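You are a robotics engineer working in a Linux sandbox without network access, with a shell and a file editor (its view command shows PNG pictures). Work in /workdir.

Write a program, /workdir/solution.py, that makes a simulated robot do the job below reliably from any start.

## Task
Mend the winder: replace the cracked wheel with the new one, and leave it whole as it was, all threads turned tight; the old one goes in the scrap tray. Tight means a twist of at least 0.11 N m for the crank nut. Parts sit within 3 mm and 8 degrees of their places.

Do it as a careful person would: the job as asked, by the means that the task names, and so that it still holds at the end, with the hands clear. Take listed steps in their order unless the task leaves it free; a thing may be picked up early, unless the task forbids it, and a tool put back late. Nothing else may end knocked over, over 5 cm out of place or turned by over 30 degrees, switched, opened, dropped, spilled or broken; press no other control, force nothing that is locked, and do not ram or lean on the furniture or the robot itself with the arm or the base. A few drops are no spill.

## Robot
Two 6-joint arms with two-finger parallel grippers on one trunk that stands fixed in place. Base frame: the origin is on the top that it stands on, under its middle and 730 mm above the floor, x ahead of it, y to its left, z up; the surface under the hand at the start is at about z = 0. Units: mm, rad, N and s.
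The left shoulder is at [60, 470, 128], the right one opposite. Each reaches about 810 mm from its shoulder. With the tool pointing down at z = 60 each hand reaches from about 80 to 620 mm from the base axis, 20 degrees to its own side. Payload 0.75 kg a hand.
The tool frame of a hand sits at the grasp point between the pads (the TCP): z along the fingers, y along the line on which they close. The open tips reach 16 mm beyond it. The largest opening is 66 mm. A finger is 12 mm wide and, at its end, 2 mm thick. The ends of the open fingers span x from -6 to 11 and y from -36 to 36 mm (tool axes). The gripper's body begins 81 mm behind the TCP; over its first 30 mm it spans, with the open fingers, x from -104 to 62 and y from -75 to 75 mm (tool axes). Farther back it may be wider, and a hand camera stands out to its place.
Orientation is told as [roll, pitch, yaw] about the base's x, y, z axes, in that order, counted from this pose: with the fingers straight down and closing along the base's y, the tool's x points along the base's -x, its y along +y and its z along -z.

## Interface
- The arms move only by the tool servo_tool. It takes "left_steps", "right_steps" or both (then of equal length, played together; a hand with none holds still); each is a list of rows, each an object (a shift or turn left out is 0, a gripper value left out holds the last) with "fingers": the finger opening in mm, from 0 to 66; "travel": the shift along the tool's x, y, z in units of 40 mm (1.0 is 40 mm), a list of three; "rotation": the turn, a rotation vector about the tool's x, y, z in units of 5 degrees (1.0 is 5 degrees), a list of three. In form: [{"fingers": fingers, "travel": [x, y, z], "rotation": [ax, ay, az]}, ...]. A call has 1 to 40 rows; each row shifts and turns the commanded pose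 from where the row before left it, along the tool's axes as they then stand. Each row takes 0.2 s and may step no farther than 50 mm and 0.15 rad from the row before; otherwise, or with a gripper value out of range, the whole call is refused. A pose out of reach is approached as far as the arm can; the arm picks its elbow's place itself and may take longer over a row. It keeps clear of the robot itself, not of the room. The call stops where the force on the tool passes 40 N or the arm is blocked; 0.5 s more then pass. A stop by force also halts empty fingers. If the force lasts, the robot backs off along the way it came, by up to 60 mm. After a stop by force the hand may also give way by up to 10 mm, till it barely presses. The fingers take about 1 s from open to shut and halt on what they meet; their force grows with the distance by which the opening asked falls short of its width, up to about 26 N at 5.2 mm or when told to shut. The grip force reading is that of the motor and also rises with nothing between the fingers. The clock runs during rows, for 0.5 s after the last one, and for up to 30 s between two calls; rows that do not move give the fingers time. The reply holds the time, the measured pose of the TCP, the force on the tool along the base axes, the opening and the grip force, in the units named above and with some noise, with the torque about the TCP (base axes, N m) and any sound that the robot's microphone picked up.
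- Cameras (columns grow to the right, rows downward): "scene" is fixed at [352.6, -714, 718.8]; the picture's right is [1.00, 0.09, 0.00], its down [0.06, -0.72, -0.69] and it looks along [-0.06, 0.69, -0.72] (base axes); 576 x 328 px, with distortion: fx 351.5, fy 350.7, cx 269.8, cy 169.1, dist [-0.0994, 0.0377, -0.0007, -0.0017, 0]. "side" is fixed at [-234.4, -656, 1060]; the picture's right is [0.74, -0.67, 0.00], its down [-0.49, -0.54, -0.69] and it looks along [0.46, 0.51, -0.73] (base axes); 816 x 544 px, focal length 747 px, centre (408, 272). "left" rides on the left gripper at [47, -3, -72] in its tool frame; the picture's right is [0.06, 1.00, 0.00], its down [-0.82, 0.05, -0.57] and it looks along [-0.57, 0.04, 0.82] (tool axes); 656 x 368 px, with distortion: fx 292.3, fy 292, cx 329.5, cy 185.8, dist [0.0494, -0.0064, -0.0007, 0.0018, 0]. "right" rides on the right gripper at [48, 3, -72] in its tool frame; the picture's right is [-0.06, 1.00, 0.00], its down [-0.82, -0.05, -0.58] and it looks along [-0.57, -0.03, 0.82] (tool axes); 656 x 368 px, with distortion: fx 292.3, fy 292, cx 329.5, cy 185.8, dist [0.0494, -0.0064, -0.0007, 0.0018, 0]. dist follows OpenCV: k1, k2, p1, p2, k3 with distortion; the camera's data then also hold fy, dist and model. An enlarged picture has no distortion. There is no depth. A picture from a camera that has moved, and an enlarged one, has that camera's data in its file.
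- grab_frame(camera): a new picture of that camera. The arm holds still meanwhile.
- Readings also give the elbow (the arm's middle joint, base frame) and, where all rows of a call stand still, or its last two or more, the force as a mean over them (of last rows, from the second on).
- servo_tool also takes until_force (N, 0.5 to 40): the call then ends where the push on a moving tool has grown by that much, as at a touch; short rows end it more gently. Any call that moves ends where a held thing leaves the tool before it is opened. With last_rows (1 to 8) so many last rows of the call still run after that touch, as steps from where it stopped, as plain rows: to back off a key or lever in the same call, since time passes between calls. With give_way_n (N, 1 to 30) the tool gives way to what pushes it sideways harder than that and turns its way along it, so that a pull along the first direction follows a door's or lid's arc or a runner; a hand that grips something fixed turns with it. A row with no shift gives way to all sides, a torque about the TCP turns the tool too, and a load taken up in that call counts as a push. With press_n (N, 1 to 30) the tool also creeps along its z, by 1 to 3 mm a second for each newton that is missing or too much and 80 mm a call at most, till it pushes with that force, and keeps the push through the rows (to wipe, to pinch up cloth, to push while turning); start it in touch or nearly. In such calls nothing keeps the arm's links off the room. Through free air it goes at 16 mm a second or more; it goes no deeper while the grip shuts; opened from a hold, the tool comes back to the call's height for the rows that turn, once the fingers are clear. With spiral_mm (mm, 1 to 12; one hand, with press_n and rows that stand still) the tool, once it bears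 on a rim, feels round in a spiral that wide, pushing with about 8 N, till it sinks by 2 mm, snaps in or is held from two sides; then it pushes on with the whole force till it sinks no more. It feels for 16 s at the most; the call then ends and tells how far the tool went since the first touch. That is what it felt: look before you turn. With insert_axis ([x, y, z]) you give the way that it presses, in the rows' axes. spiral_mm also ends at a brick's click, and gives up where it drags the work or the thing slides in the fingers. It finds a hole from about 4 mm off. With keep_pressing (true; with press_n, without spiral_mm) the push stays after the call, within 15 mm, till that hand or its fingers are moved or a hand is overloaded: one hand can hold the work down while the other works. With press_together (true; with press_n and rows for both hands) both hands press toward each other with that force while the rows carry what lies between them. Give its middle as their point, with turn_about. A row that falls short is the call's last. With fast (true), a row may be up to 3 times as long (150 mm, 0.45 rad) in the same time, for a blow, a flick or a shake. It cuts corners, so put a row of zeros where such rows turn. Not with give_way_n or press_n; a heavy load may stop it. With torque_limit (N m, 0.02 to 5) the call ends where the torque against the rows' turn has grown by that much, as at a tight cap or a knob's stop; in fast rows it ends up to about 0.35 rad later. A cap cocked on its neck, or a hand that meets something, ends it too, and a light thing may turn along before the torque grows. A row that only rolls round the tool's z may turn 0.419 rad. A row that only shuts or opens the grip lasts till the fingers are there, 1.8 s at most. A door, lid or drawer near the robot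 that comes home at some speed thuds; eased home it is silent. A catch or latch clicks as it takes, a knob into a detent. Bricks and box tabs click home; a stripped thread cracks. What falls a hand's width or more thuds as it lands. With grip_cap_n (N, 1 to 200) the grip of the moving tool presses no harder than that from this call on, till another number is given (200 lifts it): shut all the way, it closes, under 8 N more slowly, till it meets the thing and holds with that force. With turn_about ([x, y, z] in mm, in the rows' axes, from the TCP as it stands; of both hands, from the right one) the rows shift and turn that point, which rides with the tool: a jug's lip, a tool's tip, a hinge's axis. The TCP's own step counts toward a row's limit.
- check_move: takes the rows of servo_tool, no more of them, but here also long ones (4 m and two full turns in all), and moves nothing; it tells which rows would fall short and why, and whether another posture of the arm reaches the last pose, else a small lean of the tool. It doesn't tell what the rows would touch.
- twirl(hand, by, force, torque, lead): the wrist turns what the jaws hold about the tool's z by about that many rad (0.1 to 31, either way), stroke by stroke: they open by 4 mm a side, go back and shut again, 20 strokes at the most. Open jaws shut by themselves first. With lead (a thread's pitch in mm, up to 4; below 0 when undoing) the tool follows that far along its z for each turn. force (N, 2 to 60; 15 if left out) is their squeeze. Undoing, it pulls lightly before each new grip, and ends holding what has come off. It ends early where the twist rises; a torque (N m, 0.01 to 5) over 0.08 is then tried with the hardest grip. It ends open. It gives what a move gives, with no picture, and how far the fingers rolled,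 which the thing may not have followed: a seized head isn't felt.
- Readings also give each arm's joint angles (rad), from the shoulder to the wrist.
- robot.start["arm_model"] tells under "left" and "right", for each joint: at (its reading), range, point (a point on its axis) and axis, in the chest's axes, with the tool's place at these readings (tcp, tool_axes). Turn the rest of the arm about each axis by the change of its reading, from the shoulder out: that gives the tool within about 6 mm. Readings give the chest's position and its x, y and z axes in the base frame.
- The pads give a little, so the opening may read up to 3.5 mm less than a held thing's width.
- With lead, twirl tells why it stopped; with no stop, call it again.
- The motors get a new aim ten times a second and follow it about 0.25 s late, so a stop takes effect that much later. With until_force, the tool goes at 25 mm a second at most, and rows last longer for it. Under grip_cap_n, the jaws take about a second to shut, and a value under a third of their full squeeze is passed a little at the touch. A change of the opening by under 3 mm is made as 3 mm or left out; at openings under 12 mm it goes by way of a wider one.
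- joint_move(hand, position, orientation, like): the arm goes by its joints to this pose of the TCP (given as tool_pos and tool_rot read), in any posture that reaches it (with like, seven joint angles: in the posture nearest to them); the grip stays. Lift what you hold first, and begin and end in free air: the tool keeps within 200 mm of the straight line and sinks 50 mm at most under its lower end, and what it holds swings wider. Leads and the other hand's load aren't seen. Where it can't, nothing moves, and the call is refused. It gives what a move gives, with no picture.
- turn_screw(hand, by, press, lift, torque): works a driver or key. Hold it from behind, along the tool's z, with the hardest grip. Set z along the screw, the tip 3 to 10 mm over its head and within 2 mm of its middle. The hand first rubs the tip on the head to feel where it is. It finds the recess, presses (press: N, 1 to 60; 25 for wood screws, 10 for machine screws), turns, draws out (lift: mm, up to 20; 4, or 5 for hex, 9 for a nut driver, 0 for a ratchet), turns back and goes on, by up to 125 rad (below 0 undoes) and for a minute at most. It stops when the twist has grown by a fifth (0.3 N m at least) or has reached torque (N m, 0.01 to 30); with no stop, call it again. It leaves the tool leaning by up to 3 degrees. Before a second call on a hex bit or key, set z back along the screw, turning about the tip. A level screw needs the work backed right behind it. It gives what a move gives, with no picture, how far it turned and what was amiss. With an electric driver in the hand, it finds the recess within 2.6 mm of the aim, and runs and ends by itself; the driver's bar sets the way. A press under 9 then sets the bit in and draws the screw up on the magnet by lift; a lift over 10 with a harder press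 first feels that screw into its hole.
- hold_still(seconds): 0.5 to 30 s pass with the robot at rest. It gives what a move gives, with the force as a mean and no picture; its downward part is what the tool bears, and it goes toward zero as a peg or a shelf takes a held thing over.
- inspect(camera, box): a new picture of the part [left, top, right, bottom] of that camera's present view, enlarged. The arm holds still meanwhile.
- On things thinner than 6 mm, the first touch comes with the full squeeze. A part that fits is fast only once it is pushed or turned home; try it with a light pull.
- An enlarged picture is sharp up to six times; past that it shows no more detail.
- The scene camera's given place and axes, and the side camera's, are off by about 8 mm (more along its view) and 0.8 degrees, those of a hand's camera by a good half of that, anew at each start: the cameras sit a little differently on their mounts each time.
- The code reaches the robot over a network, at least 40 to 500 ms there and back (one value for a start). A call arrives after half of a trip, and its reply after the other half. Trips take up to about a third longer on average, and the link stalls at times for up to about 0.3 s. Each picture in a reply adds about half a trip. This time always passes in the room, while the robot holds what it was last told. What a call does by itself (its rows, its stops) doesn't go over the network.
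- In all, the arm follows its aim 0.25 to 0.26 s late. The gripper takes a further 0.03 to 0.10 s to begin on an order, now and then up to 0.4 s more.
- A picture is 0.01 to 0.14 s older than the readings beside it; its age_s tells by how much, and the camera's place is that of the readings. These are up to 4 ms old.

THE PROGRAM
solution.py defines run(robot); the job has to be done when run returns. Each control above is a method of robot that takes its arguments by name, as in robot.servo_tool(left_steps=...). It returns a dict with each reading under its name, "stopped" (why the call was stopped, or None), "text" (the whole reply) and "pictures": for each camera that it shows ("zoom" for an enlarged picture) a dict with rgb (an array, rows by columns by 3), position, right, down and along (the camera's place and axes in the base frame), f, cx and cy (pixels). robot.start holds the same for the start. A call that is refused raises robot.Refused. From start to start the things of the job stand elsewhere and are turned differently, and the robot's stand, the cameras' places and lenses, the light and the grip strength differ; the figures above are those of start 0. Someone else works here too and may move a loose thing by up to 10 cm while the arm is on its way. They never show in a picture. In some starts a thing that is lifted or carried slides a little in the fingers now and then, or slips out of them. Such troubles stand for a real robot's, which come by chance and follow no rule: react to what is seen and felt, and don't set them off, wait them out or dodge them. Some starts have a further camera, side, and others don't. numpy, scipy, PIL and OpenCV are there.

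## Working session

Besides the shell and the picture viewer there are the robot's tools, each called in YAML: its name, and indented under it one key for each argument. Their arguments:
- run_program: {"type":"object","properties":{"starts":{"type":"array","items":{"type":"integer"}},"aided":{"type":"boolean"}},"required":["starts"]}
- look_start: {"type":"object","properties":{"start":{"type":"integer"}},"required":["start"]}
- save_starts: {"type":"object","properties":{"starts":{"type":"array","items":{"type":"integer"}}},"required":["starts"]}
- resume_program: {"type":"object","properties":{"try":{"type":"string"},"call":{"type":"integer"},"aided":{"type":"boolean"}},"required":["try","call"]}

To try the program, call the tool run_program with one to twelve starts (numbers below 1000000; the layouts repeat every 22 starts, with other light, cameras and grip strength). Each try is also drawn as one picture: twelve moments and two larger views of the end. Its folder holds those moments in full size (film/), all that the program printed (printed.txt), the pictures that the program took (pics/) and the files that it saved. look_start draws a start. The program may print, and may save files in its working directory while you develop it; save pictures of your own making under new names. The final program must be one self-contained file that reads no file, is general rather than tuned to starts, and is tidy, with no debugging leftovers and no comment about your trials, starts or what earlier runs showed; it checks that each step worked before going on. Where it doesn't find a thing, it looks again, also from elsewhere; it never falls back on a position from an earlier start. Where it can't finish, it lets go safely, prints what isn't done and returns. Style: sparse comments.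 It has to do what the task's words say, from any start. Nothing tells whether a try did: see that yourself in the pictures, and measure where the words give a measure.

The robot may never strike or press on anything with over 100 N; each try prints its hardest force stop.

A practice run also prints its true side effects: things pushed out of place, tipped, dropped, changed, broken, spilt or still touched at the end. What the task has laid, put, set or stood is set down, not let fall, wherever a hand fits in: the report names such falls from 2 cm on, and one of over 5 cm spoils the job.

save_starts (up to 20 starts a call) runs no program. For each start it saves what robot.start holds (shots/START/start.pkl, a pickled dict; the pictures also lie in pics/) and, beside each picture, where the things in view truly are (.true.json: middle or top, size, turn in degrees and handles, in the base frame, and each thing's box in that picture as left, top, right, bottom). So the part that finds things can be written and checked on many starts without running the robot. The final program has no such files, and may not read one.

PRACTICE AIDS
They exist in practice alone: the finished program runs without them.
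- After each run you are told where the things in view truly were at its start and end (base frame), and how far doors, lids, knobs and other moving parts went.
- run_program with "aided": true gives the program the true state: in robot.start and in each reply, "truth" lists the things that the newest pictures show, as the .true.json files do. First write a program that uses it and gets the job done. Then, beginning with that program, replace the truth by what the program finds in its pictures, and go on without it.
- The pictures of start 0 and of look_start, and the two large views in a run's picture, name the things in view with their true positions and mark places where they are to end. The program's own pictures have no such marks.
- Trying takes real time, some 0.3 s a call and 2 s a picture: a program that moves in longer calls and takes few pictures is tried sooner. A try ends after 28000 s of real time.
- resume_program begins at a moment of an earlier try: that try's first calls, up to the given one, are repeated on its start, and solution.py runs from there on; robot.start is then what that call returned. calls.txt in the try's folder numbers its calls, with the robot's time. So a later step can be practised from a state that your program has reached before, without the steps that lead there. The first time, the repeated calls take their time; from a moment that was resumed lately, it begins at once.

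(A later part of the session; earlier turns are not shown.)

run_program:
  starts: [212,214,216,217,218,219,222,223,224,225,226,227]

```text
start 212: the program ran to its end; ended at 517 s after 281 calls; force stops 0; side effects: none; picture: runs/051_start212/film.png
truly, at the start (base frame, mm): new wheel middle [334.0, 318.0, 27.0], turned 135.0 degrees; crank middle [372.0, 162.0, 84.0], turned 90.0 degrees; crank nut middle [372.0, 140.0, 76.0], turned -90.0 degrees; cracked wheel middle [372.0, 140.0, 49.0], turned -90.0 degrees; scrap tray top [372.0, -160.0, 12.0], turned -90.0 degrees; winder base middle [372.0, 90.0, 87.0], turned -90.0 degrees; parts board middle [372.0, 90.0, 4.0], turned -90.0 degrees; scrap tray middle [372.0, -160.0, 23.0], turned -90.0 degrees; winder leaflet middle [604.0, 135.0, 133.0], turned -88.0 degrees
truly, at the end (base frame, mm): new wheel middle [373.0, 139.0, 49.0], turned 180.0 degrees; crank middle [373.0, 162.0, 84.0], turned 90.0 degrees; crank nut middle [373.0, 139.0, 76.0], turned -162.0 degrees; cracked wheel middle [376.0, -161.0, 31.0], turned -132.0 degrees; scrap tray top [372.0, -160.0, 12.0], turned -90.0 degrees; thread reel middle [277.0, -490.0, 21.0], turned -90.0 degrees; scrap tray middle [372.0, -160.0, 23.0], turned -90.0 degrees; parts board middle [372.0, 90.0, 4.0], turned -90.0 degrees; winder base middle [373.0, 89.0, 87.0], turned -90.0 degrees
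[281] The winder is mended.

start 214: the program ran to its end; ended at 337 s after 247 calls; force stops 0; side effects: none; picture: runs/051_start214/film.png
truly, at the start (base frame, mm): new wheel middle [381.0, 214.0, 27.0], turned -112.0 degrees; crank middle [322.0, 62.0, 84.0], turned 90.0 degrees; crank nut middle [322.0, 40.0, 76.0], turned -90.0 degrees; cracked wheel middle [322.0, 40.0, 49.0], turned -90.0 degrees; scrap tray top [322.0, -260.0, 12.0], turned -90.0 degrees; winder base middle [322.0, -10.0, 87.0], turned -90.0 degrees; scrap tray middle [322.0, -260.0, 23.0], turned -90.0 degrees; parts board middle [322.0, -10.0, 4.0], turned -90.0 degrees; winder leaflet middle [586.0, -14.0, 133.0], turned -91.0 degrees
truly, at the end (base frame, mm): new wheel middle [381.0, 214.0, 27.0], turned -112.0 degrees; crank middle [321.0, 64.0, 84.0], turned 90.0 degrees; crank nut middle [359.0, 39.0, 49.0], turned -114.0 degrees; cracked wheel middle [321.0, 41.0, 49.0], turned -90.0 degrees; scrap tray top [322.0, -260.0, 12.0], turned -90.0 degrees; scrap tray middle [322.0, -260.0, 23.0], turned -90.0 degrees; winder base middle [321.0, -9.0, 87.0], turned -90.0 degrees; thread reel middle [227.0, -590.0, 21.0], turned -90.0 degrees; parts board middle [322.0, -10.0, 4.0], turned -90.0 degrees
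[69] Could not take the nut off at this go: the nut slipped out of the fingers.
[81] Could not get back the part that fell at this go: the fingers missed the nut.
[106] Could not get back the part that fell at this go: the nut was not found.
[129] Could not get back the part that fell at this go: the nut was not found.
[152] Could not get back the part that fell at this go: the nut was not found.
[175] Could not get back the part that fell at this go: the nut was not found.
[198] Could not get back the part that fell at this go: the nut was not found.
[221] Could not get back the part that fell at this go: the nut was not found.
[244] Could not get back the part that fell at this go: the nut was not found.
[247] Not done: get back the part that fell; take the crank off; take the cracked wheel off; put the cracked wheel in the tray; fit the new wheel; fit the crank; start the nut on its thread; tighten the nut; set the crank as it stood.

start 216: the program ran to its end; ended at 512 s after 308 calls; force stops 0; side effects: none; picture: runs/051_start216/film.png
truly, at the start (base frame, mm): new wheel middle [366.0, 304.0, 27.0], turned -147.0 degrees; crank middle [322.0, 62.0, 84.0], turned 90.0 degrees; crank nut middle [322.0, 40.0, 76.0], turned -90.0 degrees; cracked wheel middle [322.0, 40.0, 49.0], turned -90.0 degrees; scrap tray top [322.0, -260.0, 12.0], turned -90.0 degrees; winder base middle [322.0, -10.0, 87.0], turned -90.0 degrees; parts board middle [322.0, -10.0, 4.0], turned -90.0 degrees; scrap tray middle [322.0, -260.0, 23.0], turned -90.0 degrees; winder leaflet middle [565.0, -47.0, 133.0], turned -91.0 degrees
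truly, at the end (base frame, mm): new wheel middle [320.0, 41.0, 49.0], turned -89.0 degrees; crank middle [320.0, 63.0, 84.0], turned 91.0 degrees; crank nut middle [320.0, 41.0, 76.0], turned -165.0 degrees; cracked wheel middle [316.0, -248.0, 31.0], turned -82.0 degrees; scrap tray top [322.0, -260.0, 12.0], turned -90.0 degrees; scrap tray middle [322.0, -260.0, 23.0], turned -90.0 degrees; thread reel middle [227.0, -590.0, 21.0], turned -90.0 degrees; winder base middle [321.0, -9.0, 87.0], turned -90.0 degrees; parts board middle [322.0, -10.0, 4.0], turned -90.0 degrees
[83] Could not take the crank off at this go: the crank slipped out of the fingers.
[308] The winder is mended.

start 217: the program ran to its end; ended at 476 s after 288 calls; force stops 0; side effects: none; picture: runs/051_start217/film.png
truly, at the start (base frame, mm): new wheel middle [443.0, 328.0, 27.0], turned 21.0 degrees; crank middle [372.0, 162.0, 84.0], turned 90.0 degrees; crank nut middle [372.0, 140.0, 76.0], turned -90.0 degrees; cracked wheel middle [372.0, 140.0, 49.0], turned -90.0 degrees; scrap tray top [372.0, -160.0, 12.0], turned -90.0 degrees; scrap tray middle [372.0, -160.0, 23.0], turned -90.0 degrees; winder base middle [372.0, 90.0, 87.0], turned -90.0 degrees; parts board middle [372.0, 90.0, 4.0], turned -90.0 degrees; winder leaflet middle [632.0, 131.0, 133.0], turned -92.0 degrees
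truly, at the end (base frame, mm): new wheel middle [372.0, 140.0, 49.0], turned -180.0 degrees; crank middle [372.0, 162.0, 84.0], turned 90.0 degrees; crank nut middle [372.0, 140.0, 76.0], turned 155.0 degrees; cracked wheel middle [381.0, -161.0, 31.0], turned -131.0 degrees; scrap tray top [372.0, -160.0, 12.0], turned -90.0 degrees; thread reel middle [277.0, -490.0, 21.0], turned -90.0 degrees; scrap tray middle [372.0, -160.0, 23.0], turned -90.0 degrees; parts board middle [372.0, 90.0, 4.0], turned -90.0 degrees; winder base middle [372.0, 90.0, 87.0], turned -90.0 degrees
[288] The winder is mended.

start 218: the program ran to its end; ended at 524 s after 300 calls; force stops 0; side effects: none; picture: runs/051_start218/film.png
truly, at the start (base frame, mm): new wheel middle [383.0, 332.0, 27.0], turned -24.0 degrees; crank middle [322.0, 112.0, 84.0], turned 90.0 degrees; crank nut middle [322.0, 90.0, 76.0], turned -90.0 degrees; cracked wheel middle [322.0, 90.0, 49.0], turned -90.0 degrees; scrap tray top [322.0, -210.0, 12.0], turned -90.0 degrees; winder base middle [322.0, 40.0, 87.0], turned -90.0 degrees; parts board middle [322.0, 40.0, 4.0], turned -90.0 degrees; scrap tray middle [322.0, -210.0, 23.0], turned -90.0 degrees; winder leaflet middle [565.0, 12.0, 133.0], turned -91.0 degrees
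truly, at the end (base frame, mm): new wheel middle [322.0, 90.0, 49.0], turned 91.0 degrees; crank middle [321.0, 113.0, 84.0], turned 91.0 degrees; crank nut middle [322.0, 91.0, 76.0], turned -115.0 degrees; cracked wheel middle [321.0, -200.0, 31.0], turned 83.0 degrees; scrap tray top [322.0, -210.0, 12.0], turned -90.0 degrees; scrap tray middle [322.0, -210.0, 23.0], turned -90.0 degrees; thread reel middle [227.0, -540.0, 21.0], turned -90.0 degrees; parts board middle [322.0, 40.0, 4.0], turned -90.0 degrees; winder base middle [322.0, 41.0, 87.0], turned -90.0 degrees
[67] Could not take the nut off at this go: the nut slipped out of the fingers.
[300] The winder is mended.

start 219: the program ran to its end; ended at 511 s after 327 calls; force stops 0; side effects: none; picture: runs/051_start219/film.png
truly, at the start (base frame, mm): new wheel middle [379.0, 295.0, 27.0], turned -39.0 degrees; crank middle [372.0, 112.0, 84.0], turned 90.0 degrees; crank nut middle [372.0, 90.0, 76.0], turned -90.0 degrees; cracked wheel middle [372.0, 90.0, 49.0], turned -90.0 degrees; scrap tray top [372.0, -210.0, 12.0], turned -90.0 degrees; winder base middle [372.0, 40.0, 87.0], turned -90.0 degrees; parts board middle [372.0, 40.0, 4.0], turned -90.0 degrees; scrap tray middle [372.0, -210.0, 23.0], turned -90.0 degrees; winder leaflet middle [610.0, 92.0, 133.0], turned -91.0 degrees
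truly, at the end (base frame, mm): new wheel middle [371.0, 90.0, 49.0], turned 1.0 degrees; crank middle [371.0, 113.0, 84.0], turned 91.0 degrees; crank nut middle [371.0, 91.0, 76.0], turned 173.0 degrees; cracked wheel middle [376.0, -209.0, 31.0], turned -138.0 degrees; scrap tray top [372.0, -210.0, 12.0], turned -90.0 degrees; scrap tray middle [372.0, -210.0, 23.0], turned -90.0 degrees; thread reel middle [277.0, -540.0, 21.0], turned -90.0 degrees; parts board middle [372.0, 40.0, 4.0], turned -90.0 degrees; winder base middle [371.0, 41.0, 87.0], turned -90.0 degrees
[138] Could not fit the new wheel at this go: the new wheel slipped out of the fingers.
[154] Could not fit the new wheel at this go: the new wheel slipped out of the fingers.
[327] The winder is mended.

start 222: the program ran to its end; ended at 560 s after 276 calls; force stops 0; side effects: none; picture: runs/051_start222/film.png
truly, at the start (base frame, mm): new wheel middle [350.0, 287.0, 27.0], turned -155.0 degrees; crank middle [372.0, 112.0, 84.0], turned 90.0 degrees; crank nut middle [372.0, 90.0, 76.0], turned -90.0 degrees; cracked wheel middle [372.0, 90.0, 49.0], turned -90.0 degrees; scrap tray top [372.0, -210.0, 12.0], turned -90.0 degrees; winder base middle [372.0, 40.0, 87.0], turned -90.0 degrees; parts board middle [372.0, 40.0, 4.0], turned -90.0 degrees; scrap tray middle [372.0, -210.0, 23.0], turned -90.0 degrees; winder leaflet middle [607.0, 77.0, 133.0], turned -90.0 degrees
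truly, at the end (base frame, mm): new wheel middle [369.0, 92.0, 49.0], turned 180.0 degrees; crank middle [369.0, 115.0, 84.0], turned 90.0 degrees; crank nut middle [369.0, 92.0, 76.0], turned 169.0 degrees; cracked wheel middle [376.0, -209.0, 31.0], turned -104.0 degrees; scrap tray top [372.0, -210.0, 12.0], turned -90.0 degrees; scrap tray middle [372.0, -210.0, 23.0], turned -90.0 degrees; thread reel middle [277.0, -540.0, 21.0], turned -90.0 degrees; parts board middle [372.0, 40.0, 4.0], turned -90.0 degrees; winder base middle [370.0, 42.0, 87.0], turned -89.0 degrees
[276] The winder is mended.

start 223: the program ran to its end; ended at 627 s after 320 calls; force stops 0; side effects: none; picture: runs/051_start223/film.png
truly, at the start (base frame, mm): new wheel middle [451.0, 308.0, 27.0], turned -136.0 degrees; crank middle [372.0, 112.0, 84.0], turned 90.0 degrees; crank nut middle [372.0, 90.0, 76.0], turned -90.0 degrees; cracked wheel middle [372.0, 90.0, 49.0], turned -90.0 degrees; scrap tray top [372.0, -210.0, 12.0], turned -90.0 degrees; winder base middle [372.0, 40.0, 87.0], turned -90.0 degrees; scrap tray middle [372.0, -210.0, 23.0], turned -90.0 degrees; parts board middle [372.0, 40.0, 4.0], turned -90.0 degrees; winder leaflet middle [639.0, 40.0, 133.0], turned -90.0 degrees
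truly, at the end (base frame, mm): new wheel middle [371.0, 90.0, 49.0], turned -180.0 degrees; crank middle [371.0, 112.0, 84.0], turned 90.0 degrees; crank nut middle [372.0, 90.0, 76.0], turned -66.0 degrees; cracked wheel middle [378.0, -208.0, 31.0], turned -133.0 degrees; scrap tray top [372.0, -210.0, 12.0], turned -90.0 degrees; scrap tray middle [372.0, -210.0, 23.0], turned -90.0 degrees; thread reel middle [277.0, -540.0, 21.0], turned -90.0 degrees; parts board middle [372.0, 40.0, 4.0], turned -90.0 degrees; winder base middle [372.0, 40.0, 87.0], turned -90.0 degrees
[203] Could not start the nut on its thread at this go: the nut is askew in the fingers.
[320] The winder is mended.

start 224: the program ran to its end; ended at 490 s after 283 calls; force stops 0; side effects: none; picture: runs/051_start224/film.png
truly, at the start (base frame, mm): new wheel middle [317.0, 324.0, 27.0], turned 179.0 degrees; crank middle [372.0, 162.0, 84.0], turned 90.0 degrees; crank nut middle [372.0, 140.0, 76.0], turned -90.0 degrees; cracked wheel middle [372.0, 140.0, 49.0], turned -90.0 degrees; scrap tray top [372.0, -160.0, 12.0], turned -90.0 degrees; winder base middle [372.0, 90.0, 87.0], turned -90.0 degrees; parts board middle [372.0, 90.0, 4.0], turned -90.0 degrees; scrap tray middle [372.0, -160.0, 23.0], turned -90.0 degrees; winder leaflet middle [604.0, 120.0, 133.0], turned -88.0 degrees
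truly, at the end (base frame, mm): new wheel middle [371.0, 141.0, 49.0], turned -179.0 degrees; crank middle [370.0, 163.0, 84.0], turned 90.0 degrees; crank nut middle [371.0, 141.0, 76.0], turned -165.0 degrees; cracked wheel middle [374.0, -160.0, 31.0], turned -135.0 degrees; scrap tray top [372.0, -160.0, 12.0], turned -90.0 degrees; thread reel middle [277.0, -490.0, 21.0], turned -90.0 degrees; scrap tray middle [372.0, -160.0, 23.0], turned -90.0 degrees; parts board middle [372.0, 90.0, 4.0], turned -90.0 degrees; winder base middle [371.0, 91.0, 87.0], turned -90.0 degrees
[283] The winder is mended.

start 225: the program ran to its end; ended at 462 s after 268 calls; force stops 0; side effects: none; picture: runs/051_start225/film.png
truly, at the start (base frame, mm): new wheel middle [301.0, 231.0, 27.0], turned -156.0 degrees; crank middle [322.0, 62.0, 84.0], turned 90.0 degrees; crank nut middle [322.0, 40.0, 76.0], turned -90.0 degrees; cracked wheel middle [322.0, 40.0, 49.0], turned -90.0 degrees; scrap tray top [322.0, -260.0, 12.0], turned -90.0 degrees; winder base middle [322.0, -10.0, 87.0], turned -90.0 degrees; parts board middle [322.0, -10.0, 4.0], turned -90.0 degrees; scrap tray middle [322.0, -260.0, 23.0], turned -90.0 degrees; winder leaflet middle [555.0, 5.0, 133.0], turned -90.0 degrees
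truly, at the end (base frame, mm): new wheel middle [322.0, 40.0, 49.0], turned -179.0 degrees; crank middle [322.0, 63.0, 84.0], turned 91.0 degrees; crank nut middle [322.0, 40.0, 76.0], turned -168.0 degrees; cracked wheel middle [326.0, -256.0, 31.0], turned -88.0 degrees; scrap tray top [322.0, -260.0, 12.0], turned -90.0 degrees; scrap tray middle [322.0, -260.0, 23.0], turned -90.0 degrees; thread reel middle [227.0, -590.0, 21.0], turned -90.0 degrees; winder base middle [322.0, -10.0, 87.0], turned -90.0 degrees; parts board middle [322.0, -10.0, 4.0], turned -90.0 degrees
[268] The winder is mended.

start 226: the program ran to its end; ended at 493 s after 270 calls; force stops 0; side effects: none; picture: runs/051_start226/film.png
truly, at the start (base frame, mm): new wheel middle [267.0, 213.0, 27.0], turned 151.0 degrees; crank middle [322.0, 62.0, 84.0], turned 90.0 degrees; crank nut middle [322.0, 40.0, 76.0], turned -90.0 degrees; cracked wheel middle [322.0, 40.0, 49.0], turned -90.0 degrees; scrap tray top [322.0, -260.0, 12.0], turned -90.0 degrees; winder base middle [322.0, -10.0, 87.0], turned -90.0 degrees; parts board middle [322.0, -10.0, 4.0], turned -90.0 degrees; scrap tray middle [322.0, -260.0, 23.0], turned -90.0 degrees; winder leaflet middle [570.0, -9.0, 133.0], turned -86.0 degrees
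truly, at the end (base frame, mm): new wheel middle [321.0, 41.0, 49.0], turned -89.0 degrees; crank middle [320.0, 64.0, 84.0], turned 91.0 degrees; crank nut middle [320.0, 41.0, 76.0], turned 109.0 degrees; cracked wheel middle [331.0, -264.0, 31.0], turned -91.0 degrees; scrap tray top [322.0, -260.0, 12.0], turned -90.0 degrees; scrap tray middle [322.0, -260.0, 23.0], turned -90.0 degrees; thread reel middle [227.0, -590.0, 21.0], turned -90.0 degrees; winder base middle [321.0, -9.0, 87.0], turned -90.0 degrees; parts board middle [322.0, -10.0, 4.0], turned -90.0 degrees
[270] The winder is mended.

start 227: the program ran to its end; ended at 346 s after 252 calls; force stops 0; side effects: none; picture: runs/051_start227/film.png
truly, at the start (base frame, mm): new wheel middle [268.0, 235.0, 27.0], turned 80.0 degrees; crank middle [322.0, 62.0, 84.0], turned 90.0 degrees; crank nut middle [322.0, 40.0, 76.0], turned -90.0 degrees; cracked wheel middle [322.0, 40.0, 49.0], turned -90.0 degrees; scrap tray top [322.0, -260.0, 12.0], turned -90.0 degrees; winder base middle [322.0, -10.0, 87.0], turned -90.0 degrees; parts board middle [322.0, -10.0, 4.0], turned -90.0 degrees; scrap tray middle [322.0, -260.0, 23.0], turned -90.0 degrees; winder leaflet middle [579.0, 42.0, 133.0], turned -93.0 degrees
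truly, at the end (base frame, mm): new wheel middle [268.0, 235.0, 27.0], turned 80.0 degrees; crank middle [321.0, 63.0, 84.0], turned 92.0 degrees; crank nut middle [296.0, 59.0, 49.0], turned 24.0 degrees; cracked wheel middle [322.0, 40.0, 49.0], turned -88.0 degrees; scrap tray top [322.0, -260.0, 12.0], turned -90.0 degrees; scrap tray middle [322.0, -260.0, 23.0], turned -90.0 degrees; thread reel middle [227.0, -590.0, 21.0], turned -90.0 degrees; winder base middle [322.0, -10.0, 87.0], turned -90.0 degrees; parts board middle [322.0, -10.0, 4.0], turned -90.0 degrees
[63] Could not take the nut off at this go: the nut slipped out of the fingers.
[88] Could not get back the part that fell at this go: the nut was not found.
[111] Could not get back the part that fell at this go: the nut was not found.
[134] Could not get back the part that fell at this go: the nut was not found.
[157] Could not get back the part that fell at this go: the nut was not found.
[180] Could not get back the part that fell at this go: the nut was not found.
[203] Could not get back the part that fell at this go: the nut was not found.
[226] Could not get back the part that fell at this go: the nut was not found.
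[249] Could not get back the part that fell at this go: the nut was not found.
[252] Not done: get back the part that fell; take the crank off; take the cracked wheel off; put the cracked wheel in the tray; fit the new wheel; fit the crank; start the nut on its thread; tighten the nut; set the crank as it stood.
```

```bash
cd /workdir && ls && wc -l src/* && cat runs/051_start227/log.txt | head -120 && ls runs/051_start227 runs/051_start227/ov | head -100
```

```text
__pycache__
build.sh
dev
pics
runs
sheet.py
shots
solution.py
src
src_v1
src_v2
src_v3
src_v4
src_v5
src_v6
src_v7
start0
summ.py
  102 src/a_geo.py
  219 src/b_models.py
  385 src/c_vision.py
  306 src/d_arm.py
  174 src/e_world.py
  419 src/f_work.py
  471 src/g_job.py
 2076 total
[0 0s] ===== find the winder
[0 0s] start winder 4.3475814 325 45 0.0
[0 0s] start tray 1.272363 330 -270 -0.08726646259971647
[0 0s] start new wheel 2.88218 285 220 0.0
[3 5s] see mount: n 97 share 0.97 d [-3.6 -3.8 10.6] [-0.   0.   0.5] sd [0.1 0.1 0.2] [0.2 0.2 0.1]
[6 10s] see mount: n 96 share 0.98 d [1.  0.4 3.6] [-0.2 -0.2 -0.2] sd [0.1 0.1 0.2] [0.2 0.2 0.1]
[8 13s] candidates [[2.14, 330.0, 42.5, 0.0], [1.68, 330.0, 20.0, 0.0], [1.63, 330.0, 65.0, 0.0]]
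[8 13s] see winder: n 355 share 0.98 d [ 5.4 -1.  -1.2] [ 1.5 -1.9 -0.5] sd [0.1 0.2 0.4] [0.2 0.1 0.1]
[8 13s]     winder [318.5  34.7   0. ] yaw -0.6 tip [-0. -0.] | tool [320.5  74.8 212.5] yaw -90.5 tip [3.  0.3]
[10 18s] see winder: n 183 share 0.95 d [0.3 0.3 0. ] [-0.1 -0.1 -0.1] sd [0.2 0.1 0.2] [0.1 0.2 0.1]
[10 18s]     winder [318.4  34.7   0. ] yaw -0.8 tip [-0. -0.] | tool [293.4  38.  153.5] yaw -0.8 tip [ 0.3 -0.8]
[10 18s] ===== take the nut off
[13 23s] see winder: n 165 share 0.98 d [ 0.3 -0.6 -0.3] [-0.  -0.   0.1] sd [0.1 0.2 0.2] [0.2 0.2 0.1]
[13 23s]     winder [318.5  34.5   0. ] yaw -0.8 tip [-0. -0.] | tool [318.7  37.  129.4] yaw -90.5 tip [ 0.2 -0.4]
[16 28s] settled in 1 [-0.1  0.3  1.2] [ 3. -1. -3.]
[21 33s] settled in 5 [ 0.7 -1.   1.7] [-3. -5. -1.]
[23 34s] see nut: n 88 share 0.92 d [-0.4  0.1 -0.2] [-0.  -0.1 -0.1] sd [0.1 0.1 0.2] [0.3 0.3 1.2]
[23 34s]     nut [318.5  34.6  68.9] yaw -0.8 tip [-0.  0.] | tool [318.8  34.4  90.9] yaw 157.5 tip [ 0.2 -0. ]
[23 34s] settled in 0 [-0.3  0.2 -2. ] [-0. -3. -1.]
[23 34s] grip [ 0.4 -0.2 22. ] yaw 158.3 tip [ 0.2 -0. ]
[27 43s] see nut: n 92 share 0.96 d [0.1 0.1 0.1] [-0.  -0.1 -0. ] sd [0.1 0.1 0.2] [0.2 0.2 1.2]
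[27 43s]     nut [318.6  34.7  69.8] yaw -0.8 tip [-0.  0.] | tool [318.6  33.9  92.1] yaw 157.9 tip [0.3 0.1]
[29 45s] settled in 2 [-0.8  0.5 -0.1] [1. 0. 0.]
[29 45s] grip [ 0.9 -0.5 20.1] yaw 158.2 tip [0. 0.]
[33 55s] see nut: n 89 share 0.93 d [-0.3  0.1  0. ] [-0. -0. -0.] sd [0.1 0.1 0.2] [0.2 0.2 1.2]
[33 55s]     nut [318.3  34.8  70.5] yaw -0.8 tip [-0.  0.] | tool [318.8  33.9  90.7] yaw 158.1 tip [-0.  0.]
[33 55s] settled in 0 [-0.5  0.9 -0.1] [  1.   0. -11.]
[33 55s] grip [ 0.6 -0.9 20.1] yaw 158.8 tip [0. 0.]
[37 64s] see nut: n 90 share 0.94 d [0.  0.1 0.2] [-0. -0. -0.] sd [0.1 0.1 0.2] [0.2 0.2 1.2]
[37 64s]     nut [318.2  34.9  71.5] yaw -0.8 tip [-0.  0.] | tool [317.7  33.1  92. ] yaw 157.7 tip [0.1 0.2]
[38 65s] settled in 1 [0.3 0.7 0.4] [-2. -1. -2.]
[38 65s] grip [-0.3 -0.8 19.6] yaw 158.3 tip [ 0.1 -0.1]
[42 74s] see nut: n 92 share 0.96 d [ 0.1 -0.4 -0.1] [ 0. -0.  0.] sd [0.1 0.1 0.1] [0.2 0.2 1.2]
[42 74s]     nut [318.3  34.5  72.2] yaw -0.8 tip [-0.  0.] | tool [318.5  35.6  91.1] yaw 157.9 tip [ 0.1 -0.5]
[43 76s] settled in 1 [ 0.8 -0.   0.2] [-2. -7. -6.]
[43 76s] grip [-0.7 -0.  19.8] yaw 158.5 tip [ 0.4 -0.1]
[47 85s] see nut: n 88 share 0.92 d [-0.1  0.2  0.1] [-0. -0.  0.] sd [0.1 0.1 0.1] [0.2 0.2 1.2]
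[47 85s]     nut [318.3  34.8  73. ] yaw -0.8 tip [-0.1  0. ] | tool [318.5  35.2  92.2] yaw 157.9 tip [ 0.4 -0.4]
[47 85s] settled in 0 [-0.2 -0.6  0.8] [-7. -8. -8.]
[47 85s] grip [ 0.3  0.5 19.2] yaw 158.7 tip [ 0.5 -0.4]
[51 94s] see nut: n 90 share 0.94 d [ 0.  -0.3 -0. ] [ 0. -0.  0.] sd [0.1 0.1 0.1] [0.1 0.2 1.2]
[51 94s]     nut [318.3  34.4  73.8] yaw -0.8 tip [-0.1  0. ] | tool [319.   34.4  92.6] yaw 158.2 tip [ 0.3 -0.5]
[51 94s] settled in 0 [-0.7 -0.1  1.2] [ -9.  -5. -13.]
[51 94s] grip [ 0.8  0.  18.8] yaw 159.0 tip [ 0.4 -0.5]
[55 104s] see nut: n 89 share 0.93 d [-0.1  0.4  0.2] [-0. -0.  0.] sd [0.1 0.1 0.1] [0.1 0.1 1.2]
[55 104s]     nut [318.1  34.9  74.7] yaw -0.8 tip [-0.1  0. ] | tool [318.8  33.5  93.3] yaw 158.5 tip [ 0.2 -0.3]
[56 105s] settled in 1 [-0.7  0.4 -1.5] [-12.  -4.  -8.]
[56 105s] grip [ 0.8 -0.5 21.5] yaw 158.6 tip [ 0.3 -0.7]
[59 111s] pull 2.7 [-0.5, 1.8, -2.1]
[60 112s] pull 2.4 [-0.8, 0.0, -1.6]
   [63] servo_tool > stopped in row 7 (left hand): the held thing left the tool; the commanded pose is now the measured one stopped in row 7 (left hand): the held thing left the tool; the commanded pose is now the measured one
Could not take the nut off at this go: the nut slipped out of the fingers.
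[63 118s] ===== let go
[65 120s] ===== check on the winder
[65 120s] ===== get back the part that fell
[78 139s] sighting [(0.06, 0, '[292.5  52.7  25. ] yaw -74.4 tip [0. 0.]'), (0.06, 0, '[292.5  52.7  42. ] yaw -74.4 tip [0. 0.]'), (0.06, 0, '[292.5  52.7  42.4] yaw -74.4 tip [-0.  -0.2]'), (0.06, 0, '[297.9  51.7  50. ] yaw -78.6 tip [-44.9   8.4]'), (0.06, 1, '[291.2  54.4  40.5] yaw -127.5 tip [ 0. -0.]'), (0.06, 1, '[291.2  54.4  42. ] yaw -127.5 tip [ 0. -0.]'), (0.06, 1, '[291.2  54.4  41.8] yaw -127.5 tip [ 0.2 -0.2]'), (0.06, 1, '[300.1  58.7  47.1] yaw -118.3 tip [-40.8 -19.6]'), (0.06, 2, '[293.4  51.6  40.5] yaw -123.8 tip [ 0. -0.]'), (0.06, 2, '[293.4  51.6  42. ] yaw -123.8 tip [ 0. -0.]'), (0.06, 2, '[293.4  51.6  42.4] yaw -123.8 tip [-0.1 -0.4]'), (0.06, 2, '[298.1  50.5  51.6] yaw -128.9 tip [-44.5  10.4]')]
Could not get back the part that fell at this go: the nut was not found.
[88 151s] ===== let go
[89 153s] ===== check on the winder
[89 153s] ===== get back the part that fell
[101 166s] sighting [(0.05, 0, '[293.1  52.8  25. ] yaw -84.6 tip [0. 0.]'), (0.05, 0, '[293.1  52.8  42. ] yaw -84.6 tip [0. 0.]'), (0.05, 0, '[293.1  52.8  42.4] yaw -84.6 tip [ 0.  -0.2]'), (0.05, 0, '[298.4  51.4  50. ] yaw -90.0 tip [-44.3  11. ]'), (0.06, 1, '[290.9  55.2  40.5] yaw -138.1 tip [ 0. -0.]'), (0.06, 1, '[290.9  55.2  42. ] yaw -138.1 tip [ 0. -0.]'), (0.06, 1, '[290.9  55.2  41.8] yaw -138.1 tip [ 0.4 -0. ]'), (0.06, 1, '[300.8  57.1  47.2] yaw -133.7 tip [-44.8  -8.9]'), (0.05, 2, '[293.2  51.8  25. ] yaw -118.6 tip [ 0. -0.]'), (0.05, 2, '[293.2  51.8  42. ] yaw -118.6 tip [ 0. -0.]'), (0.05, 2, '[293.2  51.8  42.4] yaw -118.6 tip [-0.6 -0.5]'), (0.05, 2, '[297.9  50.3  51.2] yaw -125.0 tip [-43.6  13.1]')]
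Could not get back the part that fell at this go: the nut was not found.
[111 179s] ===== let go
[112 180s] ===== check on the winder
[112 180s] ===== get back the part that fell
[124 193s] sighting [(0.06, 0, '[292.5  52.7  25. ] yaw -88.7 tip [0. 0.]'), (0.06, 0, '[292.5  52.7  42. ] yaw -88.7 tip [0. 0.]'), (0.06, 0, '[292.5  52.7  42.4] yaw -88.7 tip [0.2 0.1]'), (0.06, 0, '[297.6  50.7  49.9] yaw -96.9 tip [-42.   17.1]'), (0.06, 1, '[291.1  54.6  40.5] yaw -127.3 tip [ 0. -0.]'), (0.06, 1, '[291.1  54.6  42. ] yaw -127.3 tip [ 0. -0.]'), (0.06, 1, '[291.1  54.6  41.8] yaw -127.3 tip [-0.2  0.4]'), (0.06, 1, '[300.   58.8  47.1] yaw -118.5 tip [-41.3 -18.6]'), (0.05, 2, '[293.3  52.9  25. ] yaw -116.3 tip [ 0. -0.]'), (0.05, 2, '[293.3  52.9  42. ] yaw -116.3 tip [ 0. -0.]'), (0.05, 2, '[293.3  52.9  42.4] yaw -116.3 tip [ 0.1 -1.1]'), (0.05, 2, '[298.1  51.5  51.2] yaw -122.0 tip [-44.1  11.6]')]
Could not get back the part that fell at this go: the nut was not found.
[134 206s] ===== let go
[135 208s] ===== check on the winder
[135 208s] ===== get back the part that fell
Could not get back the part that fell at this go: the nut was not found.
[157 233s] ===== let go
[158 234s] ===== check on the winder
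[158 234s] ===== get back the part that fell
[170 247s] sighting [(0.06, 0, '[292.9  52.9  25. ] yaw -91.3 tip [ 0. -0.]'), (0.06, 0, '[292.9  52.9  42. ] yaw -91.3 tip [ 0. -0.]'), (0.06, 0, '[292.9  52.9  42.4] yaw -91.3 tip [-0.2 -0.2]'), (0.06, 0, '[298.  51.  50.] yaw -98.6 tip [-42.9  15. ]'), (0.06, 1, '[291.1  54.6  40.5] yaw -128.7 tip [ 0. -0.]'), (0.06, 1, '[291.1  54.6  42. ] yaw -128.7 tip [ 0. -0.]'), (0.06, 1, '[291.1  54.6  41.8] yaw -128.7 tip [-0.3  0.2]'), (0.06, 1, '[300.1  58.5  47.1] yaw -120.3 tip [-41.9 -17.5]'), (0.06, 2, '[293.5  53.7  25. ] yaw -121.9 tip [ 0. -0.]'), (0.06, 2, '[293.5  53.7  42. ] yaw -121.9 tip [ 0. -0.]'), (0.06, 2, '[293.5  53.7  42.5] yaw -121.9 tip [-0.4  1.1]'), (0.06, 2, '[298.1  52.4  51.3] yaw -128.3 tip [-43.6  13.1]')]
Could not get back the part that fell at this go: the nut was not found.
[180 260s] ===== let go
[181 262s] ===== check on the winder
[181 262s] ===== get back the part that fell
Could not get back the part that fell at this go: the nut was not found.
[203 287s] ===== let go
[204 288s] ===== check on the winder
[204 288s] ===== get back the part that fell
[216 301s] sighting [(0.06, 0, '[293.7  53.2  25. ] yaw -85.8 tip [0. 0.]'), (0.06, 0, '[293.7  53.2  42. ] yaw -85.8 tip [0. 0.]'), (0.06, 0, '[293.7  53.2  42.4] yaw -85.8 tip [ 0.1 -0.1]'), (0.06, 0, '[298.8  51.3  49.9] yaw -93.3 tip [-42.7  15.7]'), (0.06, 1, '[291.1  54.   40.5] yaw -113.3 tip [ 0. -0.]'), (0.06, 1, '[291.1  54.   42. ] yaw -113.3 tip [ 0. -0.]'), (0.06, 1, '[291.1  54.   41.8] yaw -113.3 tip [ 0.2 -0.5]'), (0.06, 1, '[298.5  60.3  47. ] yaw -100.9 tip [-34. -29.]'), (0.05, 2, '[293.   52.7  25. ] yaw -98.9 tip [ 0. -0.]'), (0.05, 2, '[293.   52.7  42. ] yaw -98.9 tip [ 0. -0.]'), (0.05, 2, '[293.   52.7  42.5] yaw -98.9 tip [0.2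 0.1]'), (0.05, 2, '[297.8  51.9  52. ] yaw -102.5 tip [-45.2   7.3]')]
Could not get back the part that fell at this go: the nut was not found.
[226 314s] ===== let go
[227 315s] ===== check on the winder
[227 315s] ===== get back the part that fell
[239 328s] sighting [(0.05, 0, '[292.7  52.9  25. ] yaw -83.2 tip [0. 0.]'), (0.05, 0, '[292.7  52.9  42. ] yaw -83.2 tip [0. 0.]'), (0.05, 0, '[292.7  52.9  42.4] yaw -83.2 tip [0.3 0. ]'), (0.05, 0, '[297.9  51.4  49.9] yaw -89.5 tip [-43.7  12.9]'), (0.06, 1, '[290.9  54.3  40.5] yaw -133.6 tip [ 0. -0.]'), (0.06, 1, '[290.9  54.3  42. ] yaw -133.6 tip [ 0. -0.]'), (0.06, 1, '[290.9  54.3  41.8] yaw -133.6 tip [0.3 0.8]'), (0.06, 1, '[300.4  57.3  47.2] yaw -127.3 tip [-43.7 -12.9]'), (0.05, 2, '[292.6  53.4  25. ] yaw -55.4 tip [0. 0.]'), (0.05, 2, '[292.6  53.4  42. ] yaw -55.4 tip [0. 0.]'), (0.05, 2, '[292.6  53.4  42.4] yaw -55.4 tip [ 0.1 -0.3]'), (0.05, 2, '[297.3  51.8  52. ] yaw -62.2 tip [-43.3  14. ]')]
Could not get back the part that fell at this go: the nut was not found.
[249 341s] ===== let go
[250 343s] ===== check on the winder
[250 343s] ===== bring the hands to rest
Not done: get back the part that fell; take the crank off; take the cracked wheel off; put the cracked wheel in the tray; fit the new wheel; fit the crank; start the nut on its thread; tighten the nut; set the crank as it stood.
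[252 346s] cpu 36
runs/051_start227:
calls.txt
film
film.png
log.txt
ov
pics
printed.txt
rec.pkl
solution.py

runs/051_start227/ov:
003_mount.jpg
006_mount.jpg
008_winder.jpg
010_winder.jpg
013_winder.jpg
023_nut.jpg
027_nut.jpg
033_nut.jpg
037_nut.jpg
042_nut.jpg
047_nut.jpg
051_nut.jpg
055_nut.jpg
```

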